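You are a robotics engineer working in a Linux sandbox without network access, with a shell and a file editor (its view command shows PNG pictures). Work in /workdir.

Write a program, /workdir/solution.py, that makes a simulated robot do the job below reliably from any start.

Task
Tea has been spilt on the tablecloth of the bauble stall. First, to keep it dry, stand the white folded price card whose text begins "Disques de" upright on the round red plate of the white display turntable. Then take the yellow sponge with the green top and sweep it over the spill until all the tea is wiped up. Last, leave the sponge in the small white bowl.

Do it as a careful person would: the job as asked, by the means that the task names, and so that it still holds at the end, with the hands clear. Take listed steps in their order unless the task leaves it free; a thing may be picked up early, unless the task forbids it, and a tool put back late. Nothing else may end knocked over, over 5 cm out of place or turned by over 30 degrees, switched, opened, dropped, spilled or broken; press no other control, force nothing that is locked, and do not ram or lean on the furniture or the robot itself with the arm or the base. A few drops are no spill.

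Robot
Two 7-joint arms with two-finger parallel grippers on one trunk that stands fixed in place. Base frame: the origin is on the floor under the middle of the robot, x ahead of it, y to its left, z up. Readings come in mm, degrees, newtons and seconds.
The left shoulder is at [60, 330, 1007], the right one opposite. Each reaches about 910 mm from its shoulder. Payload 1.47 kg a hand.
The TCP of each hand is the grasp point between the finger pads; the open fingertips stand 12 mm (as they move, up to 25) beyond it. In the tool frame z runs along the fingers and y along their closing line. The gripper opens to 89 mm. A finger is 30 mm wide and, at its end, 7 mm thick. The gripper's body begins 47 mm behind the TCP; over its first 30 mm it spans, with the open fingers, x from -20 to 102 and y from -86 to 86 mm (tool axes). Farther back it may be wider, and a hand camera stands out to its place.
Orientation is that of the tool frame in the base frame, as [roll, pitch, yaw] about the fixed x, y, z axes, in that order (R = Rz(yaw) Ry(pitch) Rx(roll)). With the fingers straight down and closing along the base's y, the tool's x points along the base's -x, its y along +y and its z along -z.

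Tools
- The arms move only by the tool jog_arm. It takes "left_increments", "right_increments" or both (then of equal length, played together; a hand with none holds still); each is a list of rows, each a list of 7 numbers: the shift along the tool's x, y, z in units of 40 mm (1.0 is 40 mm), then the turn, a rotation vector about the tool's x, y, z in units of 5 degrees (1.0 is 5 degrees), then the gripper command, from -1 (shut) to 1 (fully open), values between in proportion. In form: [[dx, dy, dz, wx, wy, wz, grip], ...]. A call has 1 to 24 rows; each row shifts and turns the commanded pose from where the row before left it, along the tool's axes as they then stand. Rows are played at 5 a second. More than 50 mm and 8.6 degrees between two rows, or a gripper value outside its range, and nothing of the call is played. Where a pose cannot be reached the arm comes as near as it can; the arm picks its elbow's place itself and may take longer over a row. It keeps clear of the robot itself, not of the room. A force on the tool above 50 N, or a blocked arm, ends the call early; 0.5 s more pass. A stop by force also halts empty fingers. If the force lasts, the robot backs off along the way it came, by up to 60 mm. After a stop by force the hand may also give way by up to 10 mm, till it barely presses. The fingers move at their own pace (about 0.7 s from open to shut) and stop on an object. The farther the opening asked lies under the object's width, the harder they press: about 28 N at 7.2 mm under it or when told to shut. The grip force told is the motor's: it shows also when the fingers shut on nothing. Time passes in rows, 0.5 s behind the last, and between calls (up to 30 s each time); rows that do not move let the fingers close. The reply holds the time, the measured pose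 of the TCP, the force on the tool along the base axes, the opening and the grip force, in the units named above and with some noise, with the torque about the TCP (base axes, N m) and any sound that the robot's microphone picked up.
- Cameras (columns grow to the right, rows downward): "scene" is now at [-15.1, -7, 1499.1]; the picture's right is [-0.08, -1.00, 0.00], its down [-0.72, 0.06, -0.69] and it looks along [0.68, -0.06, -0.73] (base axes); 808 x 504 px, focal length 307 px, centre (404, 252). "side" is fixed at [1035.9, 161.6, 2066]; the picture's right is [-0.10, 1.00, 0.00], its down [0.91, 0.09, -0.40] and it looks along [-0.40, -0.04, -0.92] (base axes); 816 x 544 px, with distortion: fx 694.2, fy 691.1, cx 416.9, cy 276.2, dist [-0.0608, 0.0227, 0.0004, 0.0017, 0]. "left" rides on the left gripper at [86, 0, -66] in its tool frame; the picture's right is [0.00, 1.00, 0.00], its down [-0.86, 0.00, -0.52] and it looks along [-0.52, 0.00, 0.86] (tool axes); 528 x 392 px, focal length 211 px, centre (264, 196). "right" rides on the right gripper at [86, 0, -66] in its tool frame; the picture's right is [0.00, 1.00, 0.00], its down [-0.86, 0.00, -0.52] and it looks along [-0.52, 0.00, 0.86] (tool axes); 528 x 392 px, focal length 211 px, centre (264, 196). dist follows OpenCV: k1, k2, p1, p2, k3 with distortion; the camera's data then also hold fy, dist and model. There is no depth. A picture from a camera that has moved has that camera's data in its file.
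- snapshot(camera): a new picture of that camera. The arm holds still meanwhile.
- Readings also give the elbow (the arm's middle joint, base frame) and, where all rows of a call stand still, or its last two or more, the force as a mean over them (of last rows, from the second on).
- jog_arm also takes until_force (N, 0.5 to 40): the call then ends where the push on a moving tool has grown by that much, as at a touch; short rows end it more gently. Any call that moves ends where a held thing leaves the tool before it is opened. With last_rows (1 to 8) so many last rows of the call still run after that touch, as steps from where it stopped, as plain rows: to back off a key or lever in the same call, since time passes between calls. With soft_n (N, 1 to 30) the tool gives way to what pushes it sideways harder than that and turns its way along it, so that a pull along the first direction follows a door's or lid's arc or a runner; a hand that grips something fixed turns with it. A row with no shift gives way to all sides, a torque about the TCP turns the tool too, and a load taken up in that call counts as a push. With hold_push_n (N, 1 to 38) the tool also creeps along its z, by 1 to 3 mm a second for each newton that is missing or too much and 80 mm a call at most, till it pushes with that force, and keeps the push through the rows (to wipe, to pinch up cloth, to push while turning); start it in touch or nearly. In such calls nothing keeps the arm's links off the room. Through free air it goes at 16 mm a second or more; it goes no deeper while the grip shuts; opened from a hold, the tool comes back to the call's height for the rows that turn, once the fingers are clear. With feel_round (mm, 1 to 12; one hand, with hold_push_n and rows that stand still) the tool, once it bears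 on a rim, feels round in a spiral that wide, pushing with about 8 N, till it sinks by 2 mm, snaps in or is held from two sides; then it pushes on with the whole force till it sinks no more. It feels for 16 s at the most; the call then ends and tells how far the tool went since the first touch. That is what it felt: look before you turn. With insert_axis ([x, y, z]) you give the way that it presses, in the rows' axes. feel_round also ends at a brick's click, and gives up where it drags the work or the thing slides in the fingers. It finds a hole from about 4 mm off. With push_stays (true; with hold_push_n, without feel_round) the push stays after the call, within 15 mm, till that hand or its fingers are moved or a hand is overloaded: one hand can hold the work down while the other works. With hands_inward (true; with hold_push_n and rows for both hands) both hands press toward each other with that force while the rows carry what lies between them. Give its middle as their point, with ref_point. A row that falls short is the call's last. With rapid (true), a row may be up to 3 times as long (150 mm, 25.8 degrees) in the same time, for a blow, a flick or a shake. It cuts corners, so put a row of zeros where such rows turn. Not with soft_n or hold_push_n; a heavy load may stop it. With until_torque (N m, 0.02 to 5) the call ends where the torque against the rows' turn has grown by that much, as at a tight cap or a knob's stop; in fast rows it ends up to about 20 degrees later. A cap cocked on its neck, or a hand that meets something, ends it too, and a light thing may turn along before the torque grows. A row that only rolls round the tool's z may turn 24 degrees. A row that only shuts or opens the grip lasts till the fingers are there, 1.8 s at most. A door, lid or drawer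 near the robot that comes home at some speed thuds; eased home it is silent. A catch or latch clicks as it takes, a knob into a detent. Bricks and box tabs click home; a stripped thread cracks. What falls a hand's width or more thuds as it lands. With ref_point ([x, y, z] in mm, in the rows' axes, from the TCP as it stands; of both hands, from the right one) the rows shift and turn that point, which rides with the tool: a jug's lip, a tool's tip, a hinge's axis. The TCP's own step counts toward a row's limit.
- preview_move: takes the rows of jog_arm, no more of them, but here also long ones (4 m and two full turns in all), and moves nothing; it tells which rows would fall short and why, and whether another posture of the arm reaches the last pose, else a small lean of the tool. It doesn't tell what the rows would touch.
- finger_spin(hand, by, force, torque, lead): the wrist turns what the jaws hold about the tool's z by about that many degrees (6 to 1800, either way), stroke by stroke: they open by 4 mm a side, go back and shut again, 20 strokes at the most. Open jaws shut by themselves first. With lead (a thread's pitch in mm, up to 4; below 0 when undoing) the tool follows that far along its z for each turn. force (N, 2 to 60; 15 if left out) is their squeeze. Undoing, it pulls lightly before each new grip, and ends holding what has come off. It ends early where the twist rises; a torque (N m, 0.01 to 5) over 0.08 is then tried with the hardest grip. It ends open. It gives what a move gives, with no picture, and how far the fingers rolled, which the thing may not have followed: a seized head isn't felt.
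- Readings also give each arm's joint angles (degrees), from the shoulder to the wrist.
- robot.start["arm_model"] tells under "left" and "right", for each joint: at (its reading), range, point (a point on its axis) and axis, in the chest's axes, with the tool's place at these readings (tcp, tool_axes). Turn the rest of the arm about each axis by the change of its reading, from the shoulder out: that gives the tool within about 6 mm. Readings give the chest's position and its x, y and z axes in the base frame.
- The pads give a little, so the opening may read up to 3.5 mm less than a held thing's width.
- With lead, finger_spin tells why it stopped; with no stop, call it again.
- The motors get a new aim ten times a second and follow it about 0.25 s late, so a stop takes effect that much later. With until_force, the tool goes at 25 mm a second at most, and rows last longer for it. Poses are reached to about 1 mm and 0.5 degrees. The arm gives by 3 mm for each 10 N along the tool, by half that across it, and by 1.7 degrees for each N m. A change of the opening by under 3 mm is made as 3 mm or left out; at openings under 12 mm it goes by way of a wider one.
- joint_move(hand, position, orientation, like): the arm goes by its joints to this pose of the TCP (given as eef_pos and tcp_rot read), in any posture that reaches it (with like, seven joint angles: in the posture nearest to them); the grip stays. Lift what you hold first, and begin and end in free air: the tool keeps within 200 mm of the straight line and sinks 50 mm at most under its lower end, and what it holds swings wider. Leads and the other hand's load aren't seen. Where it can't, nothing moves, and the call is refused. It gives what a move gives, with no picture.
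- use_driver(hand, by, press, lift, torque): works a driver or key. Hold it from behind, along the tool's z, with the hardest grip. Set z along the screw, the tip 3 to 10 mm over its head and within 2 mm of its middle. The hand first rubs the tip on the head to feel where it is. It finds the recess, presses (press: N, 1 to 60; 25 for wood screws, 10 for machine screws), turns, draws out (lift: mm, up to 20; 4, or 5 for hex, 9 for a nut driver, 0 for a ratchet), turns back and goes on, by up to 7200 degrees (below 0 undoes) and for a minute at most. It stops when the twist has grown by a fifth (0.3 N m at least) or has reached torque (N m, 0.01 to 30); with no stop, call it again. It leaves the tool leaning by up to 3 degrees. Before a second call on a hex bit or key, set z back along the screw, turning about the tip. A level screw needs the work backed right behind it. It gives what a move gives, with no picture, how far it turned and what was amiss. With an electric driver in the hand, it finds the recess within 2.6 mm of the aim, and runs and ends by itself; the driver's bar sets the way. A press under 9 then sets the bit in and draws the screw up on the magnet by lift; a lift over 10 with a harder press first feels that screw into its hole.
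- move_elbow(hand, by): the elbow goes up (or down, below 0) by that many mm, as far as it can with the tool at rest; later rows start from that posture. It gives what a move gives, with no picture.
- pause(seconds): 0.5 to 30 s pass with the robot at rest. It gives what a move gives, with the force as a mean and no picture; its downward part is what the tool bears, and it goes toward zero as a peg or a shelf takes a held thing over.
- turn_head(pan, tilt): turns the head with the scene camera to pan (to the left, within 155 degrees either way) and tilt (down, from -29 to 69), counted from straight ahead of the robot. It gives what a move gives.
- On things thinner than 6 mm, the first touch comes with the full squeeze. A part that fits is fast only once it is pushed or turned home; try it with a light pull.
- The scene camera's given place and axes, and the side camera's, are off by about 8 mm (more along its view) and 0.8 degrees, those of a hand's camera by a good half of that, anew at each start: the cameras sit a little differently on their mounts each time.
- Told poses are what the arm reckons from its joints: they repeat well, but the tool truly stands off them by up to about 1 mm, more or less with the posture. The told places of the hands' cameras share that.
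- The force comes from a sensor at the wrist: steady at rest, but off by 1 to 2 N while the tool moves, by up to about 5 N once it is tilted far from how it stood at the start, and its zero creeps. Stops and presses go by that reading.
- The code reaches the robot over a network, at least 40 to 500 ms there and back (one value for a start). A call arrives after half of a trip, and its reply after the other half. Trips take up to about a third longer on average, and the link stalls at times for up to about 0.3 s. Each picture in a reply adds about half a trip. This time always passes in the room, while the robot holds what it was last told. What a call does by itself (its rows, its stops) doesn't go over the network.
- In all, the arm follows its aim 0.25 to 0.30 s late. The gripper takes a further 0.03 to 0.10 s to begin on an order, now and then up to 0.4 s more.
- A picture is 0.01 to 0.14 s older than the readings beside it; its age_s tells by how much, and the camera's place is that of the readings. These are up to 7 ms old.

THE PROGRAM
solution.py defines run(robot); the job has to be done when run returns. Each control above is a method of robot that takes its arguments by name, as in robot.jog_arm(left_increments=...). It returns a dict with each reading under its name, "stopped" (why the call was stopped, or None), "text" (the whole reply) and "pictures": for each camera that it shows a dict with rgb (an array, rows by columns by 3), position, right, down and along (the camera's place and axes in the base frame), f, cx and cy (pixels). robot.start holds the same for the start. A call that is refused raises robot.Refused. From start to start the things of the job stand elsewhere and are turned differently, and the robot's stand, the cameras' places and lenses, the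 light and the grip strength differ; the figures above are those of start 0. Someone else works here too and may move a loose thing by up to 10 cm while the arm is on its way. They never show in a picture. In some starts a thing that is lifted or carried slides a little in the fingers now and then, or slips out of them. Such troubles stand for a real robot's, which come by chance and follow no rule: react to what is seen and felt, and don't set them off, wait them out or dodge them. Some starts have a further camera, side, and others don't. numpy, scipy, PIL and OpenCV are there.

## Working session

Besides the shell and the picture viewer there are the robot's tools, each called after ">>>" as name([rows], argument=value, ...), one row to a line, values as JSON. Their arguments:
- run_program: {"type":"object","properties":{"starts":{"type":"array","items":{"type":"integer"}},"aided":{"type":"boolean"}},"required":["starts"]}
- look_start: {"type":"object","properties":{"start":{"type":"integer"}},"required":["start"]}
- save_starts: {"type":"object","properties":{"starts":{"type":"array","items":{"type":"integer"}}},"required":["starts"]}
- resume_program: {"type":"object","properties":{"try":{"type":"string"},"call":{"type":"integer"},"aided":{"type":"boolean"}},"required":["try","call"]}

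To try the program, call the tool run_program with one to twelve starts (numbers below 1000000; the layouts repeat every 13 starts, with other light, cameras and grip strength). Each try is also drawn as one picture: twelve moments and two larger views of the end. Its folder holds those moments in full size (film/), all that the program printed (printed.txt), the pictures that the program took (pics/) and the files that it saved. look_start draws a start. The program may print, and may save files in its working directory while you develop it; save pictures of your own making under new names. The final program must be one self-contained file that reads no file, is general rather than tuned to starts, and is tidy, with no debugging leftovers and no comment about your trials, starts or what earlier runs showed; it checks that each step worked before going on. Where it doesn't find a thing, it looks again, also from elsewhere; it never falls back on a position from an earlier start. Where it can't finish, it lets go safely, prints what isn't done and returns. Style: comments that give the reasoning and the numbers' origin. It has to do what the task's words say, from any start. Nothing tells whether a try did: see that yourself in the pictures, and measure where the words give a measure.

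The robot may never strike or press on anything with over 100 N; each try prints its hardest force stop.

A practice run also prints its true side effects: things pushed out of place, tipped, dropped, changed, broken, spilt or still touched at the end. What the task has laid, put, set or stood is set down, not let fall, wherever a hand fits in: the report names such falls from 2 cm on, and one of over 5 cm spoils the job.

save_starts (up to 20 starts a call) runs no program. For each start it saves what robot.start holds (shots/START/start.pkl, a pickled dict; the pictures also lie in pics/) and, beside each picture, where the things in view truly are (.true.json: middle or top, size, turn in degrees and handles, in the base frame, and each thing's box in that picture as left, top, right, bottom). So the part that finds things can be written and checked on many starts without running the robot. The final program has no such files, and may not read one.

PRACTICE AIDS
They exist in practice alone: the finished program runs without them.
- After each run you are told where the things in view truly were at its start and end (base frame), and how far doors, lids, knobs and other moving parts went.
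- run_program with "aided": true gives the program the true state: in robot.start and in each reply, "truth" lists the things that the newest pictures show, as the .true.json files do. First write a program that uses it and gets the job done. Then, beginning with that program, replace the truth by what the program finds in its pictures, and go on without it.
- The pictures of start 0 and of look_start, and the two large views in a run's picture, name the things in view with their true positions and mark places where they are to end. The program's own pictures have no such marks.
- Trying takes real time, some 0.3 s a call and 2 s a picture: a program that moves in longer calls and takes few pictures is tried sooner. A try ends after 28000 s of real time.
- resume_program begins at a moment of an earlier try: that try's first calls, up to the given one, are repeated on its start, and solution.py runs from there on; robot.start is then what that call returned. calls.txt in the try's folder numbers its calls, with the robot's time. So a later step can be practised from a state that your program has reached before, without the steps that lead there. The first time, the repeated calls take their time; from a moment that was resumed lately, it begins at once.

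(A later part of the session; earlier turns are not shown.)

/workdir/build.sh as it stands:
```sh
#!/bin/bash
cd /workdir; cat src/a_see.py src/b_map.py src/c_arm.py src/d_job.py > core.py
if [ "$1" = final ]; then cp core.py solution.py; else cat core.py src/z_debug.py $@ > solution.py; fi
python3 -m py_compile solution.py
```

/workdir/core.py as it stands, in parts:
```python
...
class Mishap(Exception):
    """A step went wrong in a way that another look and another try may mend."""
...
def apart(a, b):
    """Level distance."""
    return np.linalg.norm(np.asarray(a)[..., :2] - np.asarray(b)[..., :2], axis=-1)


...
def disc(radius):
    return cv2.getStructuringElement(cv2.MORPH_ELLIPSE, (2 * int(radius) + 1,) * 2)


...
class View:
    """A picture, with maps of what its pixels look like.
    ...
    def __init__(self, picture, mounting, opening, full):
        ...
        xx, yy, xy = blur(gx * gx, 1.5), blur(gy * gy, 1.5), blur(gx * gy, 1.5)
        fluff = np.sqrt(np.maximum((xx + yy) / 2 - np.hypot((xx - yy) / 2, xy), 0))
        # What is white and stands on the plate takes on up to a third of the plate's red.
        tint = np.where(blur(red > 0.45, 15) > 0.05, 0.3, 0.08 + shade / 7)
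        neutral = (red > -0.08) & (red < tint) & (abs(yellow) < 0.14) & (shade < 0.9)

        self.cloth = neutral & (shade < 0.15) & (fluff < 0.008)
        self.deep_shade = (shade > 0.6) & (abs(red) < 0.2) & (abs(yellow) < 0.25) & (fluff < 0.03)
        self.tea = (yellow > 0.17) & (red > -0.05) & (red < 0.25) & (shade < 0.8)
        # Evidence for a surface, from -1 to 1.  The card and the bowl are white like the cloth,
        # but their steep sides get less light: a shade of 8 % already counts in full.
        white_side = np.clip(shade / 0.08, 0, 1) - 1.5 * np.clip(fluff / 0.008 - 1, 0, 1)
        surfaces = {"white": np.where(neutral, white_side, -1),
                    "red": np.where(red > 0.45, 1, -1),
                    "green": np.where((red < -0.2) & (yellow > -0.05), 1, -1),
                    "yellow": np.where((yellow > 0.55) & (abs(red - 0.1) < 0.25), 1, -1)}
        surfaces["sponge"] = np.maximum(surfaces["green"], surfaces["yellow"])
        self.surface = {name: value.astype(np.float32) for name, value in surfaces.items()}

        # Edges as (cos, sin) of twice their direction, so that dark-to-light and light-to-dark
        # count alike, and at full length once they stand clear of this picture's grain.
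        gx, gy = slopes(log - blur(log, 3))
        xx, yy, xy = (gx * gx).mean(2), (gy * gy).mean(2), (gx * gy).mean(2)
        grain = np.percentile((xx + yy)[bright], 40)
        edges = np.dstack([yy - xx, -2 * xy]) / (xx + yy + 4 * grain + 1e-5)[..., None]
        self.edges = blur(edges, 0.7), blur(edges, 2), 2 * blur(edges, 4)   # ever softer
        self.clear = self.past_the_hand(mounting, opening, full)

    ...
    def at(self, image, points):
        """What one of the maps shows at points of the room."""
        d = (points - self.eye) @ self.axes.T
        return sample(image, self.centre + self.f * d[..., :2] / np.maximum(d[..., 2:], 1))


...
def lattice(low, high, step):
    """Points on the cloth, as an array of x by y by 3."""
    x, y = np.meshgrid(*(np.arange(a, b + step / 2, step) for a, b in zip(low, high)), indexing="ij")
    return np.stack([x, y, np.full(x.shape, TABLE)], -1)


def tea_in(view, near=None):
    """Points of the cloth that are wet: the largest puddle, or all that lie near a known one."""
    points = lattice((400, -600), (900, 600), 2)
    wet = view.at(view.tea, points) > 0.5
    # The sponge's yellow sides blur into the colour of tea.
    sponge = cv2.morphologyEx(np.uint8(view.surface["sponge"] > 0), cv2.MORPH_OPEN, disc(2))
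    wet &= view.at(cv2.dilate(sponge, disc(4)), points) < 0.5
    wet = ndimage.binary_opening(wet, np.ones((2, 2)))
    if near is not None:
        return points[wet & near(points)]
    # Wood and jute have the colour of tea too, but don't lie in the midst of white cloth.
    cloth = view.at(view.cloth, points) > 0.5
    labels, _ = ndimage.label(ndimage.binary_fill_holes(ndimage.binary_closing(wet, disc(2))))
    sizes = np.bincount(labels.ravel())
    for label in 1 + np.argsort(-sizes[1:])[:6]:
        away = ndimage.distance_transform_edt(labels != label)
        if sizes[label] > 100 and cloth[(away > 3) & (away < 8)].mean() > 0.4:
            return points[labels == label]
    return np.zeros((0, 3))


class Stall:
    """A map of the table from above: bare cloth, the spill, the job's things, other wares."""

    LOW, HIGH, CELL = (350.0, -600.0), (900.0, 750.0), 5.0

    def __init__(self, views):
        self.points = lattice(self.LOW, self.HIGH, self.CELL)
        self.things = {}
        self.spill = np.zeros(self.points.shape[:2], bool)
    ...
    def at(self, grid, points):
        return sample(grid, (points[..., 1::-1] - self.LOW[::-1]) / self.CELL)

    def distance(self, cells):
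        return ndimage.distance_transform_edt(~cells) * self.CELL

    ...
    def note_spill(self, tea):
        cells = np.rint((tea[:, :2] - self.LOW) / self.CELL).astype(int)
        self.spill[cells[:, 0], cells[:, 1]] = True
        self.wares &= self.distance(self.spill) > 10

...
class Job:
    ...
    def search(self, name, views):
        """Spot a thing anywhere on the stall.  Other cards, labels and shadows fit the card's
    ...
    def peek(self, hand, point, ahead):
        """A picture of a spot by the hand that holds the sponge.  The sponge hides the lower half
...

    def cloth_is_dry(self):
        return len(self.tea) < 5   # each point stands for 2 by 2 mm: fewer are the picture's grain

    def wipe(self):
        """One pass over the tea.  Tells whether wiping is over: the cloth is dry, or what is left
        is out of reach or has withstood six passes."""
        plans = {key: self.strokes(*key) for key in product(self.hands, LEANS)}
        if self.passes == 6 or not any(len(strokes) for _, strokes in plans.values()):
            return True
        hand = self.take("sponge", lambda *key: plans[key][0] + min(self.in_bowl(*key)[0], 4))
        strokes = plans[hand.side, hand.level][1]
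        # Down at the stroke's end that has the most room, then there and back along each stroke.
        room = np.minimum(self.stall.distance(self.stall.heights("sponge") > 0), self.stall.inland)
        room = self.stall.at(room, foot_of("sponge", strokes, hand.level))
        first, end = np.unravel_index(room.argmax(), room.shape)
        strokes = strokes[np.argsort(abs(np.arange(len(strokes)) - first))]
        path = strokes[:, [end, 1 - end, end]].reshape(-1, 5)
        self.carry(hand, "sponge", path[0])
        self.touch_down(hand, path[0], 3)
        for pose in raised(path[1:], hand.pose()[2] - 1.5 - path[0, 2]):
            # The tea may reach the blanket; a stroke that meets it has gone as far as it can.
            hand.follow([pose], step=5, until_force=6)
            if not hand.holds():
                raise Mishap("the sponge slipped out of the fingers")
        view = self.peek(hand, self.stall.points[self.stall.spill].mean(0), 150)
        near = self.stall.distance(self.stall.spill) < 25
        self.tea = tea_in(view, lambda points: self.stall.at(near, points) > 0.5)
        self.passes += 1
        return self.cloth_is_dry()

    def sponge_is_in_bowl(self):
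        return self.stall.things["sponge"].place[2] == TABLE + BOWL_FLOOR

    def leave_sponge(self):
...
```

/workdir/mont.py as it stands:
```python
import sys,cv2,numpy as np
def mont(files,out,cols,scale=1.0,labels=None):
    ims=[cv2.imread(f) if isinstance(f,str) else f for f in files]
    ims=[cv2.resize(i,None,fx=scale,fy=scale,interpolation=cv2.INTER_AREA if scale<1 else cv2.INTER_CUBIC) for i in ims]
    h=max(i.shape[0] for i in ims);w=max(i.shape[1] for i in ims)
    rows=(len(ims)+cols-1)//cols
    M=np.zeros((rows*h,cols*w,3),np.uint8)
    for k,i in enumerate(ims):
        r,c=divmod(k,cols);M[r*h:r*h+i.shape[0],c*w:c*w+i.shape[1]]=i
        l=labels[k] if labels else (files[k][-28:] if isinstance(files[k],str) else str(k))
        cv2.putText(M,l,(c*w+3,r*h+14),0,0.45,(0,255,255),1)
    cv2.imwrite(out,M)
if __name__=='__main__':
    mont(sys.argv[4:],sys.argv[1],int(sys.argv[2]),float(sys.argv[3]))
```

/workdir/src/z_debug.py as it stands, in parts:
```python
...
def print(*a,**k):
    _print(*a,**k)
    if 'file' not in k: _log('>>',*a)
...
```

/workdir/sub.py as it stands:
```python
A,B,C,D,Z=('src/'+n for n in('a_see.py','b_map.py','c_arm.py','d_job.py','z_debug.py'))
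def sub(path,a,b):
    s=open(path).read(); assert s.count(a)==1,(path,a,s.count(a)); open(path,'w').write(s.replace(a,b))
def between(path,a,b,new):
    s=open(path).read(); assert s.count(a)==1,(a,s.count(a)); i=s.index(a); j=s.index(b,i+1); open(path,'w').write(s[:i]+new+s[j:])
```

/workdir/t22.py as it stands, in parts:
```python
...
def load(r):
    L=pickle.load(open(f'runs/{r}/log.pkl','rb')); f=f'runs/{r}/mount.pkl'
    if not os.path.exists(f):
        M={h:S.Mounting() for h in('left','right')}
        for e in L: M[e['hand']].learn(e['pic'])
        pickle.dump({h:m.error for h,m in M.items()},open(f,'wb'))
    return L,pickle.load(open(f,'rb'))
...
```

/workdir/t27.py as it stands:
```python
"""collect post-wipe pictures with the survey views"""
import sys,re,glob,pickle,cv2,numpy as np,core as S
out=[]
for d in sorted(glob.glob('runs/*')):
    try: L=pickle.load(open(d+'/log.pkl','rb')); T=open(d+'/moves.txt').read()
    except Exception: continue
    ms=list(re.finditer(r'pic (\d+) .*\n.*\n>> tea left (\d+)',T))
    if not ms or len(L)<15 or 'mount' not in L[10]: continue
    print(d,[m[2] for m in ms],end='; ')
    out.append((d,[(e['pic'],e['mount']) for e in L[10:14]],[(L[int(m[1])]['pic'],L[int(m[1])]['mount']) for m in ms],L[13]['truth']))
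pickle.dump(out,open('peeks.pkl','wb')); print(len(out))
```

View /workdir/view/m1.png

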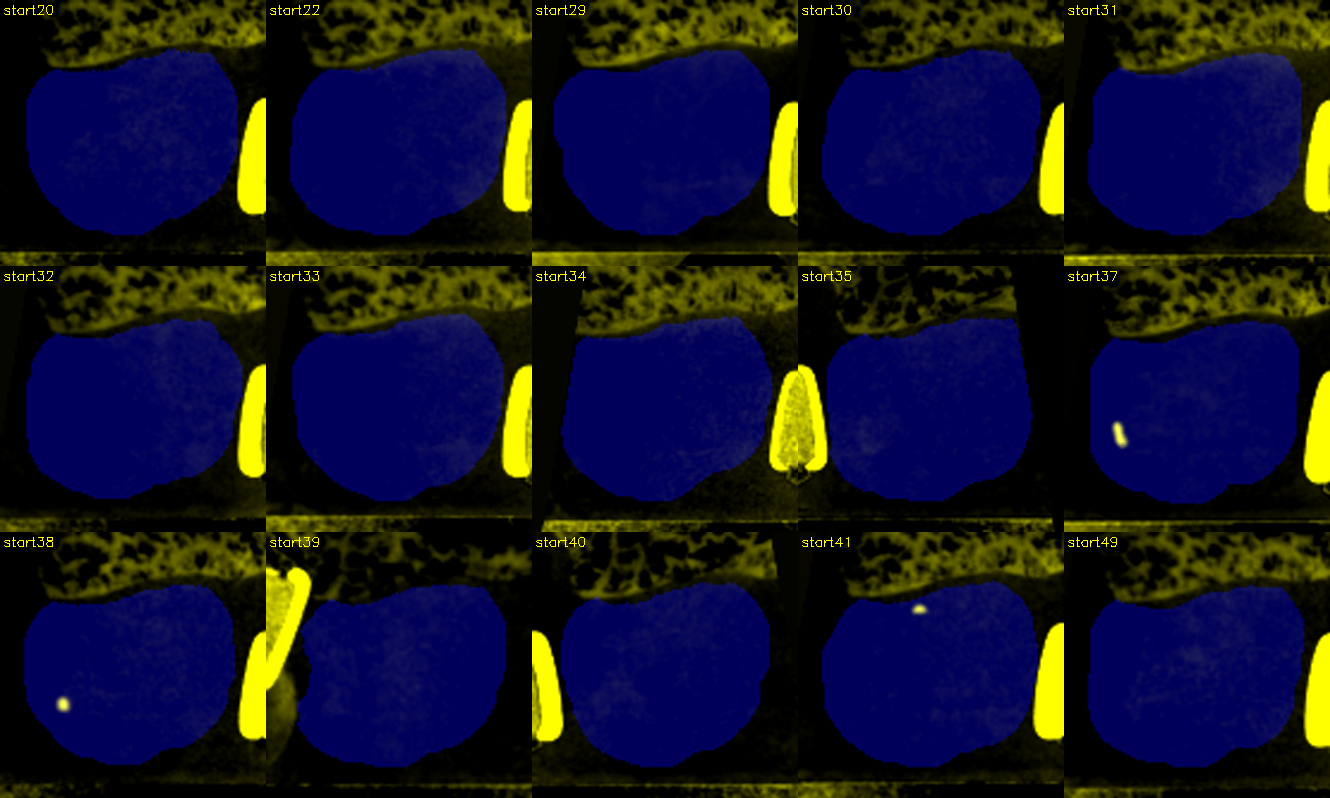

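```bash
cd /workdir && export OMP_NUM_THREADS=1 OPENBLAS_NUM_THREADS=1 && python3 - <<'E'
from sub import *
sub(A,'''        self.tea = (yellow > 0.17) & (red > -0.05) & (red < 0.25) & (shade < 0.8)
''','')
sub(A,'''        self.surface = {name: value.astype(np.float32) for name, value in surfaces.items()}
''','''        self.surface = {name: value.astype(np.float32) for name, value in surfaces.items()}
        # The sponge's yellow sides blur into the colour of tea, so their surroundings are left out.
        sponge = cv2.morphologyEx(np.uint8(surfaces["sponge"] > 0), cv2.MORPH_OPEN, disc(2))
        self.yellow = np.where(cv2.dilate(sponge, disc(4)), 0, yellow)
        self.tea = (self.yellow > 0.17) & (red > -0.05) & (red < 0.25) & (shade < 0.8)
''')
between(B,'def tea_in(view, near=None):','class Stall:','''def wet_and_dry(view):
    """Points of the table 2 mm apart, and which of them look like tea and like bare cloth."""
    points = lattice((400, -600), (900, 600), 2)
    wet, cloth = (view.at(mask, points) > 0.5 for mask in (view.tea, view.cloth))
    return points, ndimage.binary_opening(wet, np.ones((2, 2))), cloth


def tea_in(view):
    """The points of the largest puddle."""
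    points, wet, cloth = wet_and_dry(view)
    labels, _ = ndimage.label(ndimage.binary_fill_holes(ndimage.binary_closing(wet, disc(2))))
    sizes = np.bincount(labels.ravel())
    for label in 1 + np.argsort(-sizes[1:])[:6]:
        # Wood and jute have the colour of tea too, but don't lie in the midst of white cloth.
        away = ndimage.distance_transform_edt(labels != label)
        if sizes[label] > 100 and cloth[(away > 3) & (away < 8)].mean() > 0.4:
            return points[labels == label]
    return np.zeros((0, 3))


def drops_in(view, stall):
    """The points that are still wet, where the puddle was or where the sponge may have pushed it.

    A drop is pale: 0.15 more yellow than the cloth, which itself varies by 0.03.  The blanket is
    as yellow as that, so only what lies on the cloth counts.
    """
    points, wet, cloth = wet_and_dry(view)
    near = stall.at(stall.distance(stall.spill) < 45, points) > 0.5
    bare = ndimage.binary_fill_holes(ndimage.binary_closing(cloth | wet, disc(3)))
    near &= ndimage.binary_erosion(bare, disc(1))
    if not (near & cloth).any():
        raise Mishap("the picture doesn't show the wiped cloth")
    yellow = view.at(view.yellow, points)
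    return points[near & (yellow > np.median(yellow[near & cloth]) + 0.06)]


''')
sub(D,'''        view = self.peek(hand, self.stall.points[self.stall.spill].mean(0), 150)
        near = self.stall.distance(self.stall.spill) < 25
        self.tea = tea_in(view, lambda points: self.stall.at(near, points) > 0.5)
''','''        view = self.peek(hand, self.stall.points[self.stall.spill].mean(0), 150)
        self.tea = drops_in(view, self.stall)
''')
sub(D,'return len(self.tea) < 5 ','return len(self.tea) < 3 ')
E
./build.sh; cat > t29.py <<'E'
import pickle,cv2,numpy as np,core as S
for d,sv,pk,tr in pickle.load(open('peeks.pkl','rb')):
    V=[S.View(p,m,89,False) for p,m in sv]; tea=max((S.tea_in(v) for v in V),key=len)
    st=S.Stall(V); st.note_spill(tea)
    print(d[5:],len(tea),[len(S.drops_in(S.View(p,m,47,True),st)) for p,m in pk],end='; ')
E
python3 t29.py
```

```text
022_start20 1547 [0]; 022_start22 1647 [0]; 030_start29 1579 [0]; 030_start30 1664 [0]; 030_start31 1642 [0]; 030_start32 1537 [0]; 030_start33 1527 [0]; 030_start34 1543 [0]; 031_start35 1676 [2]; 031_start37 1706 [37]; 031_start38 1489 [21]; 031_start39 1608 [34]; 031_start40 1413 [2]; 031_start41 1651 [18]; 031_start49 1632 [0]; 
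```

>>> run_program(starts=[37,38,41], aided=true)

```text
start 37: the program ran to its end; ended at 248 s after 127 calls; force stops 0; side effects: none; picture: runs/033_start37/film.png
truly, at the start (base frame, mm): christmas disc price card middle [558.0, -246.0, 787.0], turned 161.0 degrees; turntable top [619.0, 379.0, 796.0], turned 158.0 degrees; sponge middle [531.0, -2.0, 766.0]; weighing bowl middle [640.0, 167.0, 774.0], turned 57.0 degrees; bauble cap middle [643.0, -630.0, 830.0], turned -56.0 degrees; bauble cap middle [642.0, -745.0, 831.0], turned -64.0 degrees; eighteen euro price card middle [535.0, -598.0, 753.0], turned -86.0 degrees; bauble middle [629.0, -622.0, 797.0], turned -56.0 degrees; bauble middle [630.0, -739.0, 797.0], turned -64.0 degrees; speckled card stand middle [639.0, -610.0, 761.0], turned -89.0 degrees; dotted card stand middle [636.0, -732.0, 761.0], turned -95.0 degrees; wooden peg middle [470.0, -867.0, 769.0], turned -90.0 degrees; wooden peg middle [463.0, -463.0, 746.0], turned -90.0 degrees; acrylic disc middle [600.0, -506.0, 751.0], turned -70.0 degrees; bauble middle [609.0, -873.0, 795.0], turned -85.0 degrees; bauble cap middle [630.0, -883.0, 822.0], turned -85.0 degrees
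truly, at the end (base frame, mm): christmas disc price card middle [619.0, 379.0, 833.0], turned 70.0 degrees; turntable top [619.0, 379.0, 796.0], turned 158.0 degrees; sponge middle [648.0, 176.0, 799.0]; weighing bowl middle [639.0, 167.0, 774.0], turned 58.0 degrees; wooden peg middle [463.0, -463.0, 746.0], turned -90.0 degrees; eighteen euro price card middle [535.0, -598.0, 753.0], turned -86.0 degrees; bauble cap middle [643.0, -630.0, 830.0], turned -56.0 degrees; bauble middle [629.0, -622.0, 797.0], turned -56.0 degrees; acrylic disc middle [600.0, -506.0, 751.0], turned -70.0 degrees; acrylic disc middle [567.0, -403.0, 751.0], turned -60.0 degrees; turntable plate middle [619.0, 379.0, 792.0], turned to 0.2 degrees (shut 0.0, open 360.0); speckled card stand middle [639.0, -610.0, 761.0], turned -89.0 degrees; display turntable middle [619.0, 379.0, 768.0], turned 158.0 degrees; turntable switch middle [657.0, 452.0, 767.0], slid to 0.0 (shut 0.0, open 14.0); bauble middle [630.0, -739.0, 797.0], turned -64.0 degrees; acrylic disc middle [669.0, -441.0, 751.0], turned -62.0 degrees
truly, parts that move: turntable plate turns from 0 (shut) to 360 (open) degrees: 0 at the start, 0 to 0.2 on the way, 0.2 at the end; turntable switch slides from 0 (shut) to 14 (open) mm: 0 at the start, 0 to 0 on the way, 0 at the end; cash box key turns from 0 (shut) to 90 (open) degrees: 0 at the start, 0 to 0 on the way, 0 at the end
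Looking again: stopped in row 5 (left hand): the held thing left the tool; the commanded pose is now the measu
Done.

start 38: the program ran to its end; ended at 259 s after 125 calls; force stops 0; side effects: none; picture: runs/033_start38/film.png
truly, at the start (base frame, mm): christmas disc price card middle [511.0, -295.0, 787.0], turned 92.0 degrees; turntable top [565.0, 547.0, 796.0], turned -152.0 degrees; sponge middle [500.0, 33.0, 766.0]; weighing bowl middle [485.0, 305.0, 774.0], turned 176.0 degrees; bauble middle [691.0, -96.0, 814.0], turned -27.0 degrees; bauble cap middle [707.0, -65.0, 823.0], turned -27.0 degrees; turntable plate middle [565.0, 547.0, 792.0], turned to 0.0 degrees (shut 0.0, open 360.0); display turntable middle [565.0, 547.0, 768.0], turned -152.0 degrees; bauble middle [699.0, 20.0, 786.0], turned -25.0 degrees; bauble middle [720.0, -203.0, 787.0], turned -32.0 degrees; bauble cap middle [738.0, -173.0, 794.0], turned -32.0 degrees; bauble cap middle [714.0, 51.0, 795.0], turned -25.0 degrees; bauble cap middle [723.0, -243.0, 797.0], turned -33.0 degrees; bauble middle [703.0, -273.0, 790.0], turned -33.0 degrees; acrylic disc middle [594.0, -337.0, 751.0], turned -52.0 degrees; bauble middle [792.0, -95.0, 801.0], turned -32.0 degrees
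truly, at the end (base frame, mm): christmas disc price card middle [565.0, 546.0, 833.0], turned -100.0 degrees; turntable top [565.0, 547.0, 796.0], turned -152.0 degrees; sponge middle [492.0, 317.0, 799.0]; weighing bowl middle [485.0, 305.0, 774.0], turned 176.0 degrees; turntable plate middle [565.0, 547.0, 792.0], turned to 0.2 degrees (shut 0.0, open 360.0); bauble cap middle [593.0, -629.0, 830.0], turned -56.0 degrees; wooden peg middle [413.0, -463.0, 746.0], turned -90.0 degrees; eighteen euro price card middle [485.0, -598.0, 753.0], turned -86.0 degrees; bauble middle [579.0, -622.0, 797.0], turned -56.0 degrees; display turntable middle [565.0, 547.0, 768.0], turned -152.0 degrees; turntable switch middle [533.0, 622.0, 767.0], slid to 0.0 (shut 0.0, open 14.0); acrylic disc middle [550.0, -506.0, 751.0], turned -70.0 degrees; acrylic disc middle [517.0, -403.0, 751.0], turned -60.0 degrees; speckled card stand middle [589.0, -610.0, 761.0], turned -89.0 degrees; bauble cap middle [699.0, -581.0, 831.0], turned -60.0 degrees; bauble middle [580.0, -738.0, 797.0], turned -64.0 degrees
truly, parts that move: turntable plate turns from 0 (shut) to 360 (open) degrees: 0 at the start, 0 to 0.2 on the way, 0.2 at the end; cash box key turns from 0 (shut) to 90 (open) degrees: 0 at the start, 0 to 0 on the way, 0 at the end; cash box lid turns from 0 (shut) to 105 (open) degrees: -0 at the start, -0 to -0 on the way, -0 at the end; turntable switch slides from 0 (shut) to 14 (open) mm: 0 at the start, 0 to 0 on the way, 0 at the end
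Looking again: stopped in row 18 (left hand): the held thing left the tool; the commanded pose is now the meas
Done.

start 41: the program ran to its end; ended at 274 s after 135 calls; force stops 0; side effects: none; picture: runs/033_start41/film.png
truly, at the start (base frame, mm): christmas disc price card middle [461.0, -222.0, 787.0], turned -93.0 degrees; turntable top [514.0, 434.0, 796.0], turned -45.0 degrees; sponge middle [468.0, 103.0, 766.0]; weighing bowl middle [608.0, 152.0, 774.0], turned -112.0 degrees; turntable plate middle [514.0, 434.0, 792.0], turned to 0.0 degrees (shut 0.0, open 360.0); turntable switch middle [452.0, 381.0, 767.0], slid to 0.0 (shut 0.0, open 14.0); display turntable middle [514.0, 434.0, 768.0], turned -45.0 degrees; bauble middle [691.0, -97.0, 814.0], turned -27.0 degrees; bauble cap middle [707.0, -65.0, 823.0], turned -27.0 degrees; bauble middle [720.0, -203.0, 787.0], turned -32.0 degrees; acrylic disc middle [594.0, -337.0, 751.0], turned -52.0 degrees; bauble cap middle [738.0, -173.0, 794.0], turned -32.0 degrees; bauble cap middle [723.0, -243.0, 797.0], turned -33.0 degrees; bauble middle [703.0, -273.0, 790.0], turned -33.0 degrees; bauble middle [699.0, 20.0, 786.0], turned -25.0 degrees; acrylic disc middle [517.0, -403.0, 751.0], turned -60.0 degrees
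truly, at the end (base frame, mm): christmas disc price card middle [515.0, 436.0, 833.0], turned -90.0 degrees; turntable top [514.0, 434.0, 796.0], turned -41.0 degrees; sponge middle [618.0, 160.0, 800.0]; weighing bowl middle [608.0, 152.0, 774.0], turned -112.0 degrees; turntable plate middle [514.0, 434.0, 792.0], turned to 4.0 degrees (shut 0.0, open 360.0); bauble cap middle [593.0, -630.0, 830.0], turned -56.0 degrees; wooden peg middle [413.0, -463.0, 746.0], turned -90.0 degrees; eighteen euro price card middle [485.0, -598.0, 753.0], turned -86.0 degrees; display turntable middle [514.0, 434.0, 768.0], turned -45.0 degrees; bauble middle [579.0, -622.0, 797.0], turned -56.0 degrees; turntable switch middle [452.0, 381.0, 767.0], slid to 0.0 (shut 0.0, open 14.0); acrylic disc middle [550.0, -506.0, 751.0], turned -70.0 degrees; acrylic disc middle [517.0, -403.0, 751.0], turned -60.0 degrees; speckled card stand middle [589.0, -610.0, 761.0], turned -89.0 degrees; bauble cap middle [592.0, -745.0, 831.0], turned -64.0 degrees; bauble cap middle [699.0, -581.0, 831.0], turned -60.0 degrees
truly, parts that move: turntable plate turns from 0 (shut) to 360 (open) degrees: 0 at the start, 0 to 4 on the way, 4 at the end; turntable switch slides from 0 (shut) to 14 (open) mm: 0 at the start, 0 to 0 on the way, 0 at the end
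Looking again: stopped in row 10 (left hand): the held thing left the tool; the commanded pose is now the meas
Looking again: stopped in row 2 (left hand): the held thing left the tool; the commanded pose is now the measu
Done.
```

```bash
cd /workdir && export OMP_NUM_THREADS=1 OPENBLAS_NUM_THREADS=1 && grep -H 'tea left' runs/033*/moves.txt | cut -c6-; python3 t27.py >/dev/null; cat > t30.py <<'E'
import sys,re,pickle,cv2,numpy as np,core as S
from mont import mont
ims=[];lab=[]
for d,sv,pk,tr in pickle.load(open('peeks.pkl','rb')):
    if not re.search(sys.argv[1],d): continue
    V=[S.View(p,m,89,False) for p,m in sv]; tea=max((S.tea_in(v) for v in V),key=len)
    st=S.Stall(V); st.note_spill(tea)
    for p,m in pk:
        v=S.View(p,m,47,True); dr=S.drops_in(v,st); im=p['rgb'][...,::-1].copy()
        q=(dr-v.eye)@v.axes.T; uv=np.int32(v.centre+v.f*q[:,:2]/q[:,2:])
        for u in uv: cv2.circle(im,tuple(map(int,u)),0,(255,0,255),-1)
        ims.append(im[:290,90:440]); lab.append(f'{d[5:]} {len(dr)}')
mont(ims,'view/m1.png',4,1.1,lab)
E
python3 t30.py '031_start(35|39|40)|033'
```

```text
033_start37/moves.txt:>> tea left 0
033_start37/moves.txt:>> tea left 0
033_start38/moves.txt:>> tea left 0
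033_start38/moves.txt:>> tea left 0
033_start41/moves.txt:>> tea left 0
033_start41/moves.txt:>> tea left 0
```

View /workdir/view/m1.png

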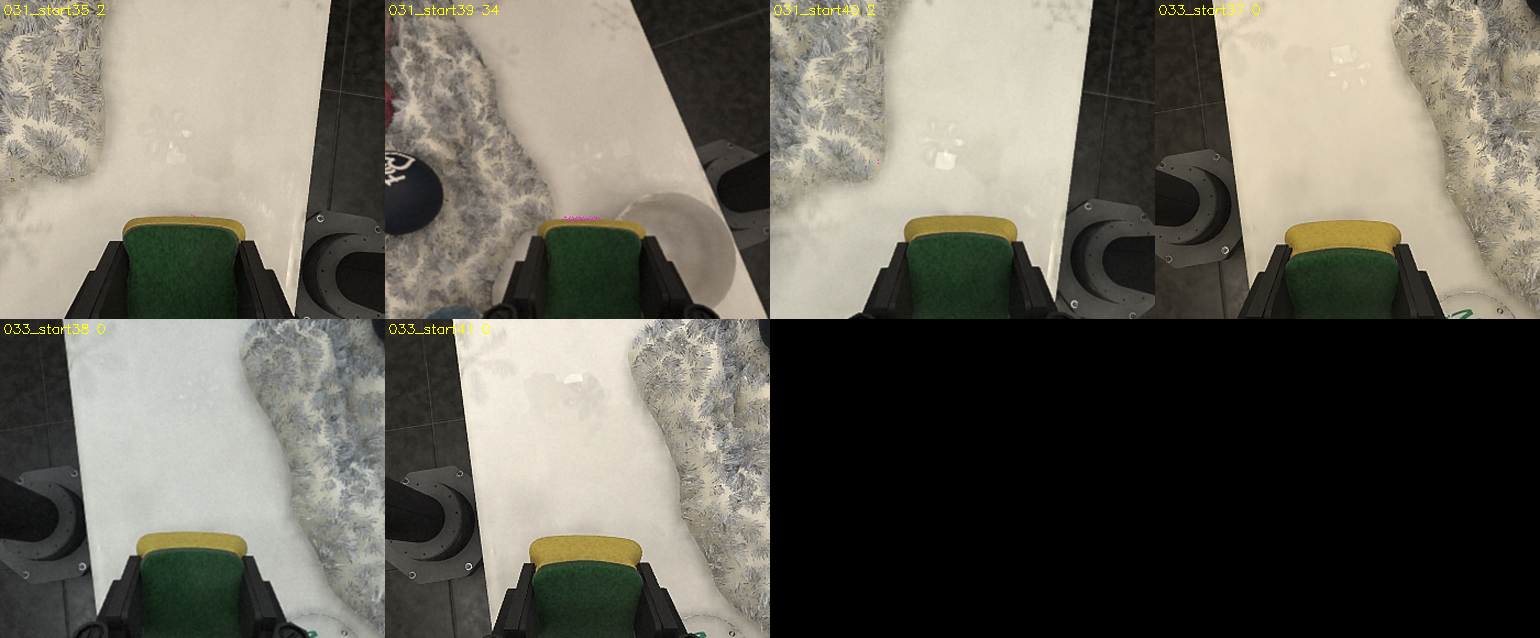

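```bash
cd /workdir && export OMP_NUM_THREADS=1 OPENBLAS_NUM_THREADS=1 && python3 - <<'E'
from sub import *
sub(A,'''        self.yellow = np.where(cv2.dilate(sponge, disc(4)), 0, yellow)
        self.tea = (self.yellow > 0.17) & (red > -0.05) & (red < 0.25) & (shade < 0.8)
''','''        from_sponge = cv2.distanceTransform(1 - sponge, cv2.DIST_L2, 3)
        self.tea = (yellow > 0.17) & (red > -0.05) & (red < 0.25) & (shade < 0.8) & (from_sponge > 4)
        self.yellow = np.where(from_sponge > 14, yellow, 0)
''')
sub(B,'''    return points[near & (yellow > np.median(yellow[near & cloth]) + 0.06)]
''','''    drops = near & (yellow > np.median(yellow[near & cloth]) + 0.06)
    return points[ndimage.binary_opening(drops, np.ones((2, 2)))]
''')
sub(D,'''    def cloth_is_dry(self):
        return len(self.tea) < 3   # each point stands for 2 by 2 mm: fewer are the picture's grain

''','''    def cloth_is_dry(self):
        return len(self.tea) == 0

''')
E
cat > exp_skimp.py <<'E'

_ts=Job.take_stock
def _t(s):
    _ts(s); s.tea=s.tea[apart(s.tea,s.tea.mean(0))<12]
Job.take_stock=_t
Job.stand_card=lambda s: True
Job.check_card=lambda s: True
E
./build.sh exp_skimp.py; python3 t29.py
```

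```text
022_start20 1547 [0]; 022_start22 1647 [0]; 030_start29 1579 [0]; 030_start30 1664 [0]; 030_start31 1642 [0]; 030_start32 1537 [0]; 030_start33 1527 [0]; 030_start34 1543 [0]; 031_start35 1679 [0]; 031_start37 1706 [37]; 031_start38 1489 [21]; 031_start39 1608 [0]; 031_start40 1413 [0]; 031_start41 1651 [17]; 031_start49 1632 [0]; 033_start37 1734 [0]; 033_start38 1518 [0]; 033_start41 1646 [0]; 
```

>>> run_program(starts=[39,35,41], aided=true)

```text
start 39: the program ran to its end; ended at 197 s after 96 calls; force stops 0; side effects: none; picture: runs/034_start39/film.png
truly, at the start (base frame, mm): christmas disc price card middle [600.0, -243.0, 787.0], turned -159.0 degrees; turntable top [621.0, 458.0, 796.0], turned -103.0 degrees; sponge middle [730.0, 152.0, 766.0]; weighing bowl middle [565.0, 11.0, 774.0], turned -149.0 degrees; turntable plate middle [621.0, 458.0, 792.0], turned to 0.0 degrees (shut 0.0, open 360.0); bauble middle [741.0, -97.0, 814.0], turned -27.0 degrees; turntable switch middle [543.0, 483.0, 767.0], slid to 0.0 (shut 0.0, open 14.0); bauble cap middle [757.0, -65.0, 823.0], turned -27.0 degrees; display turntable middle [621.0, 458.0, 768.0], turned -103.0 degrees; acrylic disc middle [644.0, -337.0, 751.0], turned -52.0 degrees; acrylic disc middle [567.0, -403.0, 751.0], turned -60.0 degrees; bauble cap middle [764.0, 51.0, 795.0], turned -25.0 degrees; bauble middle [770.0, -203.0, 787.0], turned -32.0 degrees; bauble middle [753.0, -273.0, 790.0], turned -33.0 degrees; bauble middle [749.0, 20.0, 786.0], turned -25.0 degrees; bauble cap middle [773.0, -243.0, 797.0], turned -33.0 degrees
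truly, at the end (base frame, mm): christmas disc price card middle [600.0, -243.0, 787.0], turned -159.0 degrees; turntable top [621.0, 458.0, 796.0], turned -103.0 degrees; sponge middle [575.0, 4.0, 800.0]; weighing bowl middle [564.0, 11.0, 774.0], turned -149.0 degrees; wooden peg middle [463.0, -463.0, 746.0], turned -90.0 degrees; turntable switch middle [543.0, 483.0, 767.0], slid to 0.0 (shut 0.0, open 14.0); eighteen euro price card middle [535.0, -598.0, 753.0], turned -86.0 degrees; bauble cap middle [643.0, -630.0, 830.0], turned -56.0 degrees; turntable plate middle [621.0, 458.0, 792.0], turned to 0.0 degrees (shut 0.0, open 360.0); bauble middle [629.0, -622.0, 797.0], turned -56.0 degrees; acrylic disc middle [600.0, -506.0, 751.0], turned -70.0 degrees; display turntable middle [621.0, 458.0, 768.0], turned -103.0 degrees; acrylic disc middle [567.0, -403.0, 751.0], turned -60.0 degrees; speckled card stand middle [639.0, -610.0, 761.0], turned -89.0 degrees; bauble middle [630.0, -739.0, 797.0], turned -64.0 degrees; acrylic disc middle [669.0, -441.0, 751.0], turned -62.0 degrees
truly, parts that move: turntable plate turns from 0 (shut) to 360 (open) degrees: 0 at the start, 0 to 0 on the way, 0 at the end; turntable switch slides from 0 (shut) to 14 (open) mm: 0 at the start, 0 to 0 on the way, 0 at the end
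Done.

start 35: the program ran to its end; ended at 176 s after 90 calls; force stops 0; side effects: none; picture: runs/034_start35/film.png
truly, at the start (base frame, mm): christmas disc price card middle [527.0, -251.0, 787.0], turned -81.0 degrees; turntable top [560.0, 397.0, 796.0], turned -85.0 degrees; sponge middle [618.0, -11.0, 766.0]; weighing bowl middle [720.0, 179.0, 774.0], turned -38.0 degrees; turntable switch middle [478.0, 397.0, 767.0], slid to 0.0 (shut 0.0, open 14.0); turntable plate middle [560.0, 397.0, 792.0], turned to 0.0 degrees (shut 0.0, open 360.0); display turntable middle [560.0, 397.0, 768.0], turned -85.0 degrees; bauble middle [741.0, -97.0, 814.0], turned -27.0 degrees
truly, at the end (base frame, mm): christmas disc price card middle [527.0, -251.0, 787.0], turned -81.0 degrees; turntable top [560.0, 397.0, 796.0], turned -85.0 degrees; sponge middle [733.0, 177.0, 800.0]; weighing bowl middle [720.0, 179.0, 774.0], turned -38.0 degrees; wooden peg middle [463.0, -463.0, 746.0], turned -90.0 degrees; turntable switch middle [478.0, 397.0, 767.0], slid to 0.0 (shut 0.0, open 14.0); turntable plate middle [560.0, 397.0, 792.0], turned to 0.0 degrees (shut 0.0, open 360.0); eighteen euro price card middle [535.0, -598.0, 753.0], turned -86.0 degrees; bauble cap middle [643.0, -630.0, 830.0], turned -56.0 degrees; display turntable middle [560.0, 397.0, 768.0], turned -85.0 degrees; bauble middle [629.0, -622.0, 797.0], turned -56.0 degrees; acrylic disc middle [600.0, -506.0, 751.0], turned -70.0 degrees; acrylic disc middle [567.0, -403.0, 751.0], turned -60.0 degrees; speckled card stand middle [639.0, -610.0, 761.0], turned -89.0 degrees; bauble middle [630.0, -739.0, 797.0], turned -64.0 degrees; acrylic disc middle [669.0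, -441.0, 751.0], turned -62.0 degrees
truly, parts that move: turntable switch slides from 0 (shut) to 14 (open) mm: 0 at the start, 0 to 0 on the way, 0 at the end; turntable plate turns from 0 (shut) to 360 (open) degrees: 0 at the start, 0 to 0 on the way, 0 at the end
Done.

start 41: the program ran to its end; ended at 179 s after 88 calls; force stops 0; side effects: none; picture: runs/034_start41/film.png
truly, at the start (base frame, mm): christmas disc price card middle [461.0, -222.0, 787.0], turned -93.0 degrees; turntable top [514.0, 434.0, 796.0], turned -45.0 degrees; sponge middle [468.0, 103.0, 766.0]; weighing bowl middle [608.0, 152.0, 774.0], turned -112.0 degrees; turntable plate middle [514.0, 434.0, 792.0], turned to 0.0 degrees (shut 0.0, open 360.0); turntable switch middle [452.0, 381.0, 767.0], slid to 0.0 (shut 0.0, open 14.0); display turntable middle [514.0, 434.0, 768.0], turned -45.0 degrees; bauble middle [691.0, -97.0, 814.0], turned -27.0 degrees; bauble cap middle [707.0, -65.0, 823.0], turned -27.0 degrees; bauble middle [720.0, -203.0, 787.0], turned -32.0 degrees; acrylic disc middle [594.0, -337.0, 751.0], turned -52.0 degrees; bauble cap middle [738.0, -173.0, 794.0], turned -32.0 degrees; bauble cap middle [723.0, -243.0, 797.0], turned -33.0 degrees; bauble middle [703.0, -273.0, 790.0], turned -33.0 degrees; bauble middle [699.0, 20.0, 786.0], turned -25.0 degrees; acrylic disc middle [517.0, -403.0, 751.0], turned -60.0 degrees
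truly, at the end (base frame, mm): christmas disc price card middle [461.0, -222.0, 787.0], turned -93.0 degrees; turntable top [514.0, 434.0, 796.0], turned -45.0 degrees; sponge middle [618.0, 160.0, 800.0]; weighing bowl middle [608.0, 152.0, 774.0], turned -111.0 degrees; turntable plate middle [514.0, 434.0, 792.0], turned to 0.0 degrees (shut 0.0, open 360.0); bauble cap middle [593.0, -630.0, 830.0], turned -56.0 degrees; wooden peg middle [413.0, -463.0, 746.0], turned -90.0 degrees; eighteen euro price card middle [485.0, -598.0, 753.0], turned -86.0 degrees; display turntable middle [514.0, 434.0, 768.0], turned -45.0 degrees; bauble middle [579.0, -622.0, 797.0], turned -56.0 degrees; turntable switch middle [452.0, 381.0, 767.0], slid to 0.0 (shut 0.0, open 14.0); acrylic disc middle [550.0, -506.0, 751.0], turned -70.0 degrees; acrylic disc middle [517.0, -403.0, 751.0], turned -60.0 degrees; speckled card stand middle [589.0, -610.0, 761.0], turned -89.0 degrees; bauble cap middle [592.0, -745.0, 831.0], turned -64.0 degrees; bauble cap middle [699.0, -581.0, 831.0], turned -60.0 degrees
truly, parts that move: turntable plate turns from 0 (shut) to 360 (open) degrees: 0 at the start, 0 to 0 on the way, 0 at the end; turntable switch slides from 0 (shut) to 14 (open) mm: 0 at the start, 0 to 0 on the way, 0 at the end
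Done.
```

```bash
cd /workdir && export OMP_NUM_THREADS=1 OPENBLAS_NUM_THREADS=1 && python3 ev.py 034 | cut -c1-120; python3 t27.py >/dev/null; python3 t30.py '034'
```

```text
== 034_start35
 w0.83 w0.3
 plan sponge left [636 -2 787 29 15] None
>> tea left 27
 plan sponge left [638 -0 787 29 15] None
>> tea left 0
 plan sponge left [638 -0 787 29 15] None
 fit sponge 2 0.56 e6
>> tea left 0
>> Done.
Fmax 3.2
== 034_start39
2l [ 458  208 1032] F0 o88.9    [27, -12, -9, 119, -2, 72, 171]
3l [ 458  209 1030] F0 o88.9    [-55, -28, 59, 118, 24, 78, 175] w0.86 w0.29
 plan sponge left [749 161 788 29 20] None
>> tea left 156
 plan sponge left [750 163 788 30 20] None
>> tea left 0
 plan sponge left [750 163 788 30 20] None
 fit sponge 2 0.54 e5
>> tea left 0
>> Done.
Fmax 3.7
== 034_start41
 w0.84 w0.27
 plan sponge right [489 106 786 7 10] None
>> tea left 18
 plan sponge right [491 106 786 6 10] None
>> tea left 0
 plan sponge right [491 106 786 6 10] None
 fit sponge 2 0.55 e14
>> tea left 0
>> Done.
Fmax 3.4
```

View /workdir/view/m1.png

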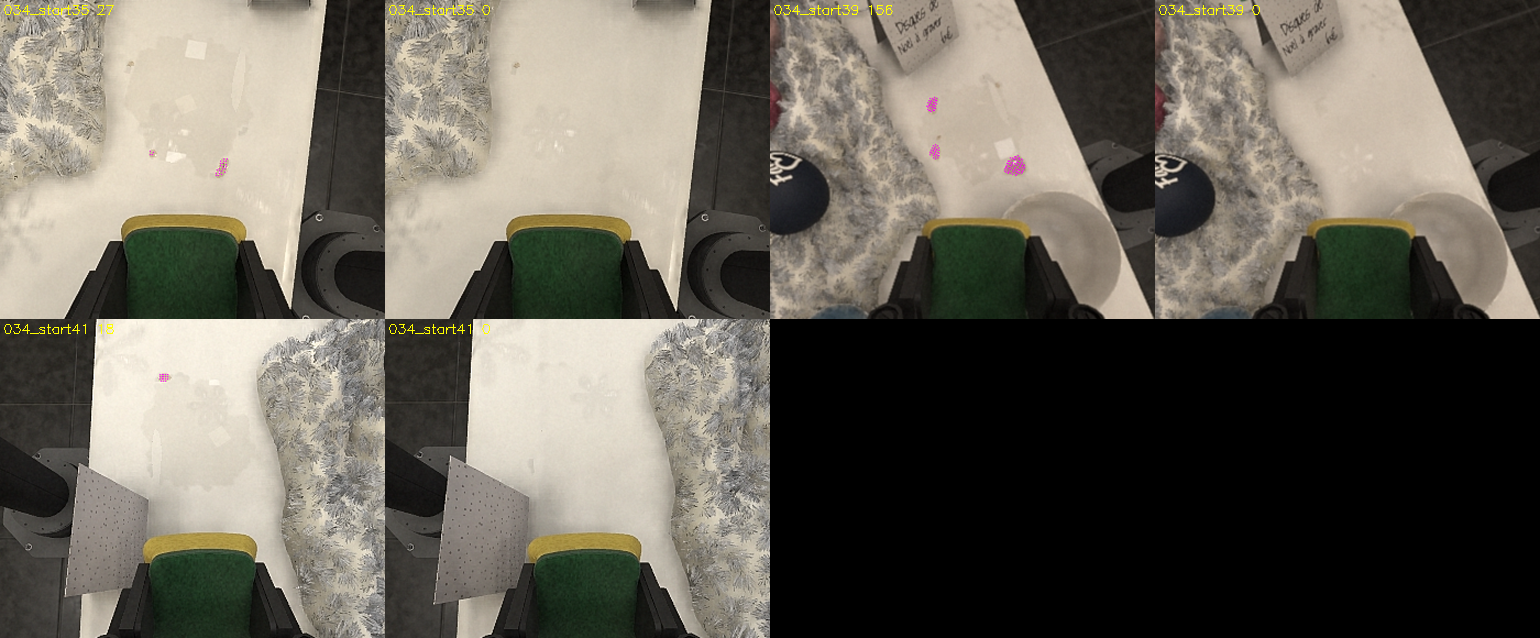

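```bash
cd /workdir && export OMP_NUM_THREADS=1 OPENBLAS_NUM_THREADS=1 && cat > t31.py <<'E'
import sys,re,pickle,cv2,numpy as np,core as S
from scipy import ndimage
for d,sv,pk,tr in pickle.load(open('peeks.pkl','rb')):
    V=[S.View(p,m,89,False) for p,m in sv]; tea=max((S.tea_in(v) for v in V),key=len)
    st=S.Stall(V); st.note_spill(tea)
    for p,m in pk:
        v=S.View(p,m,47,True); P,wet,cloth=S.wet_and_dry(v)
        near=st.at(st.distance(st.spill)<45,P)>.5
        near&=ndimage.binary_erosion(ndimage.binary_fill_holes(ndimage.binary_closing(cloth|wet,S.disc(3))),S.disc(1))
        Y=v.at(v.yellow,P); ok=near&cloth&(Y!=0); G=Y-np.median(Y[ok])
        Lc=Y-ndimage.gaussian_filter(Y*ok,6)/(ndimage.gaussian_filter(ok*1.,6)+1e-6)
        o=lambda X: ndimage.grey_opening(np.where(near&(Y!=0),X,0),(2,2))
        print(d[5:],f'global {o(G).max():.3f} local {o(Lc).max():.3f} sd {Lc[ok].std():.4f}',P[np.unravel_index(o(Lc).argmax(),Y.shape)][:2]-tea.mean(0)[:2].round())
E
python3 t31.py
```

```text
022_start20 global 0.013 local 0.011 sd 0.0037 [-9. 42.]
022_start22 global 0.020 local 0.010 sd 0.0031 [50. 31.]
030_start29 global 0.013 local 0.005 sd 0.0019 [ 66. -53.]
030_start30 global 0.011 local 0.008 sd 0.0029 [-41.  44.]
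030_start31 global 0.026 local 0.013 sd 0.0032 [50. 10.]
030_start32 global 0.017 local 0.008 sd 0.0025 [ 57. -27.]
030_start33 global 0.024 local 0.021 sd 0.0031 [57. 66.]
030_start34 global 0.021 local 0.011 sd 0.0036 [50. 19.]
031_start35 global 0.046 local 0.042 sd 0.0030 [57. 56.]
031_start37 global 0.142 local 0.139 sd 0.0045 [-31.  64.]
031_start38 global 0.147 local 0.149 sd 0.0037 [-33.  57.]
031_start39 global 0.010 local 0.007 sd 0.0026 [-37.  55.]
031_start40 global 0.049 local 0.047 sd 0.0033 [58. 57.]
031_start41 global 0.128 local 0.117 sd 0.0051 [45.  9.]
031_start49 global 0.014 local 0.009 sd 0.0033 [ 4. -3.]
033_start37 global 0.010 local 0.006 sd 0.0020 [-29.  57.]
033_start38 global 0.013 local 0.008 sd 0.0028 [-67. -36.]
033_start41 global 0.010 local 0.007 sd 0.0027 [-41.  51.]
034_start35 global 0.125 local 0.114 sd 0.0068 [-38.  52.]
034_start35 global 0.041 local 0.033 sd 0.0033 [56. 60.]
034_start39 global 0.197 local 0.198 sd 0.0080 [-35.  54.]
034_start39 global 0.016 local 0.015 sd 0.0026 [53. 58.]
034_start41 global 0.122 local 0.118 sd 0.0052 [-29.  57.]
034_start41 global 0.010 local 0.006 sd 0.0023 [ 65. -73.]
```

```bash
cd /workdir && export OMP_NUM_THREADS=1 OPENBLAS_NUM_THREADS=1 && python3 - <<'E'
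from sub import *
sub(D,'''        self.passes += 1
        return self.cloth_is_dry()
''','''        self.passes += 1
        if self.passes == 1:   # specks are too small to see, so all is gone over again, 10 mm wider
            wider = self.stall.distance(self.stall.spill) <= 10
            self.tea = np.vstack([self.tea, self.stall.points[wider]])
        return self.cloth_is_dry()
''')
E
./build.sh
```

```text
(no output)
```

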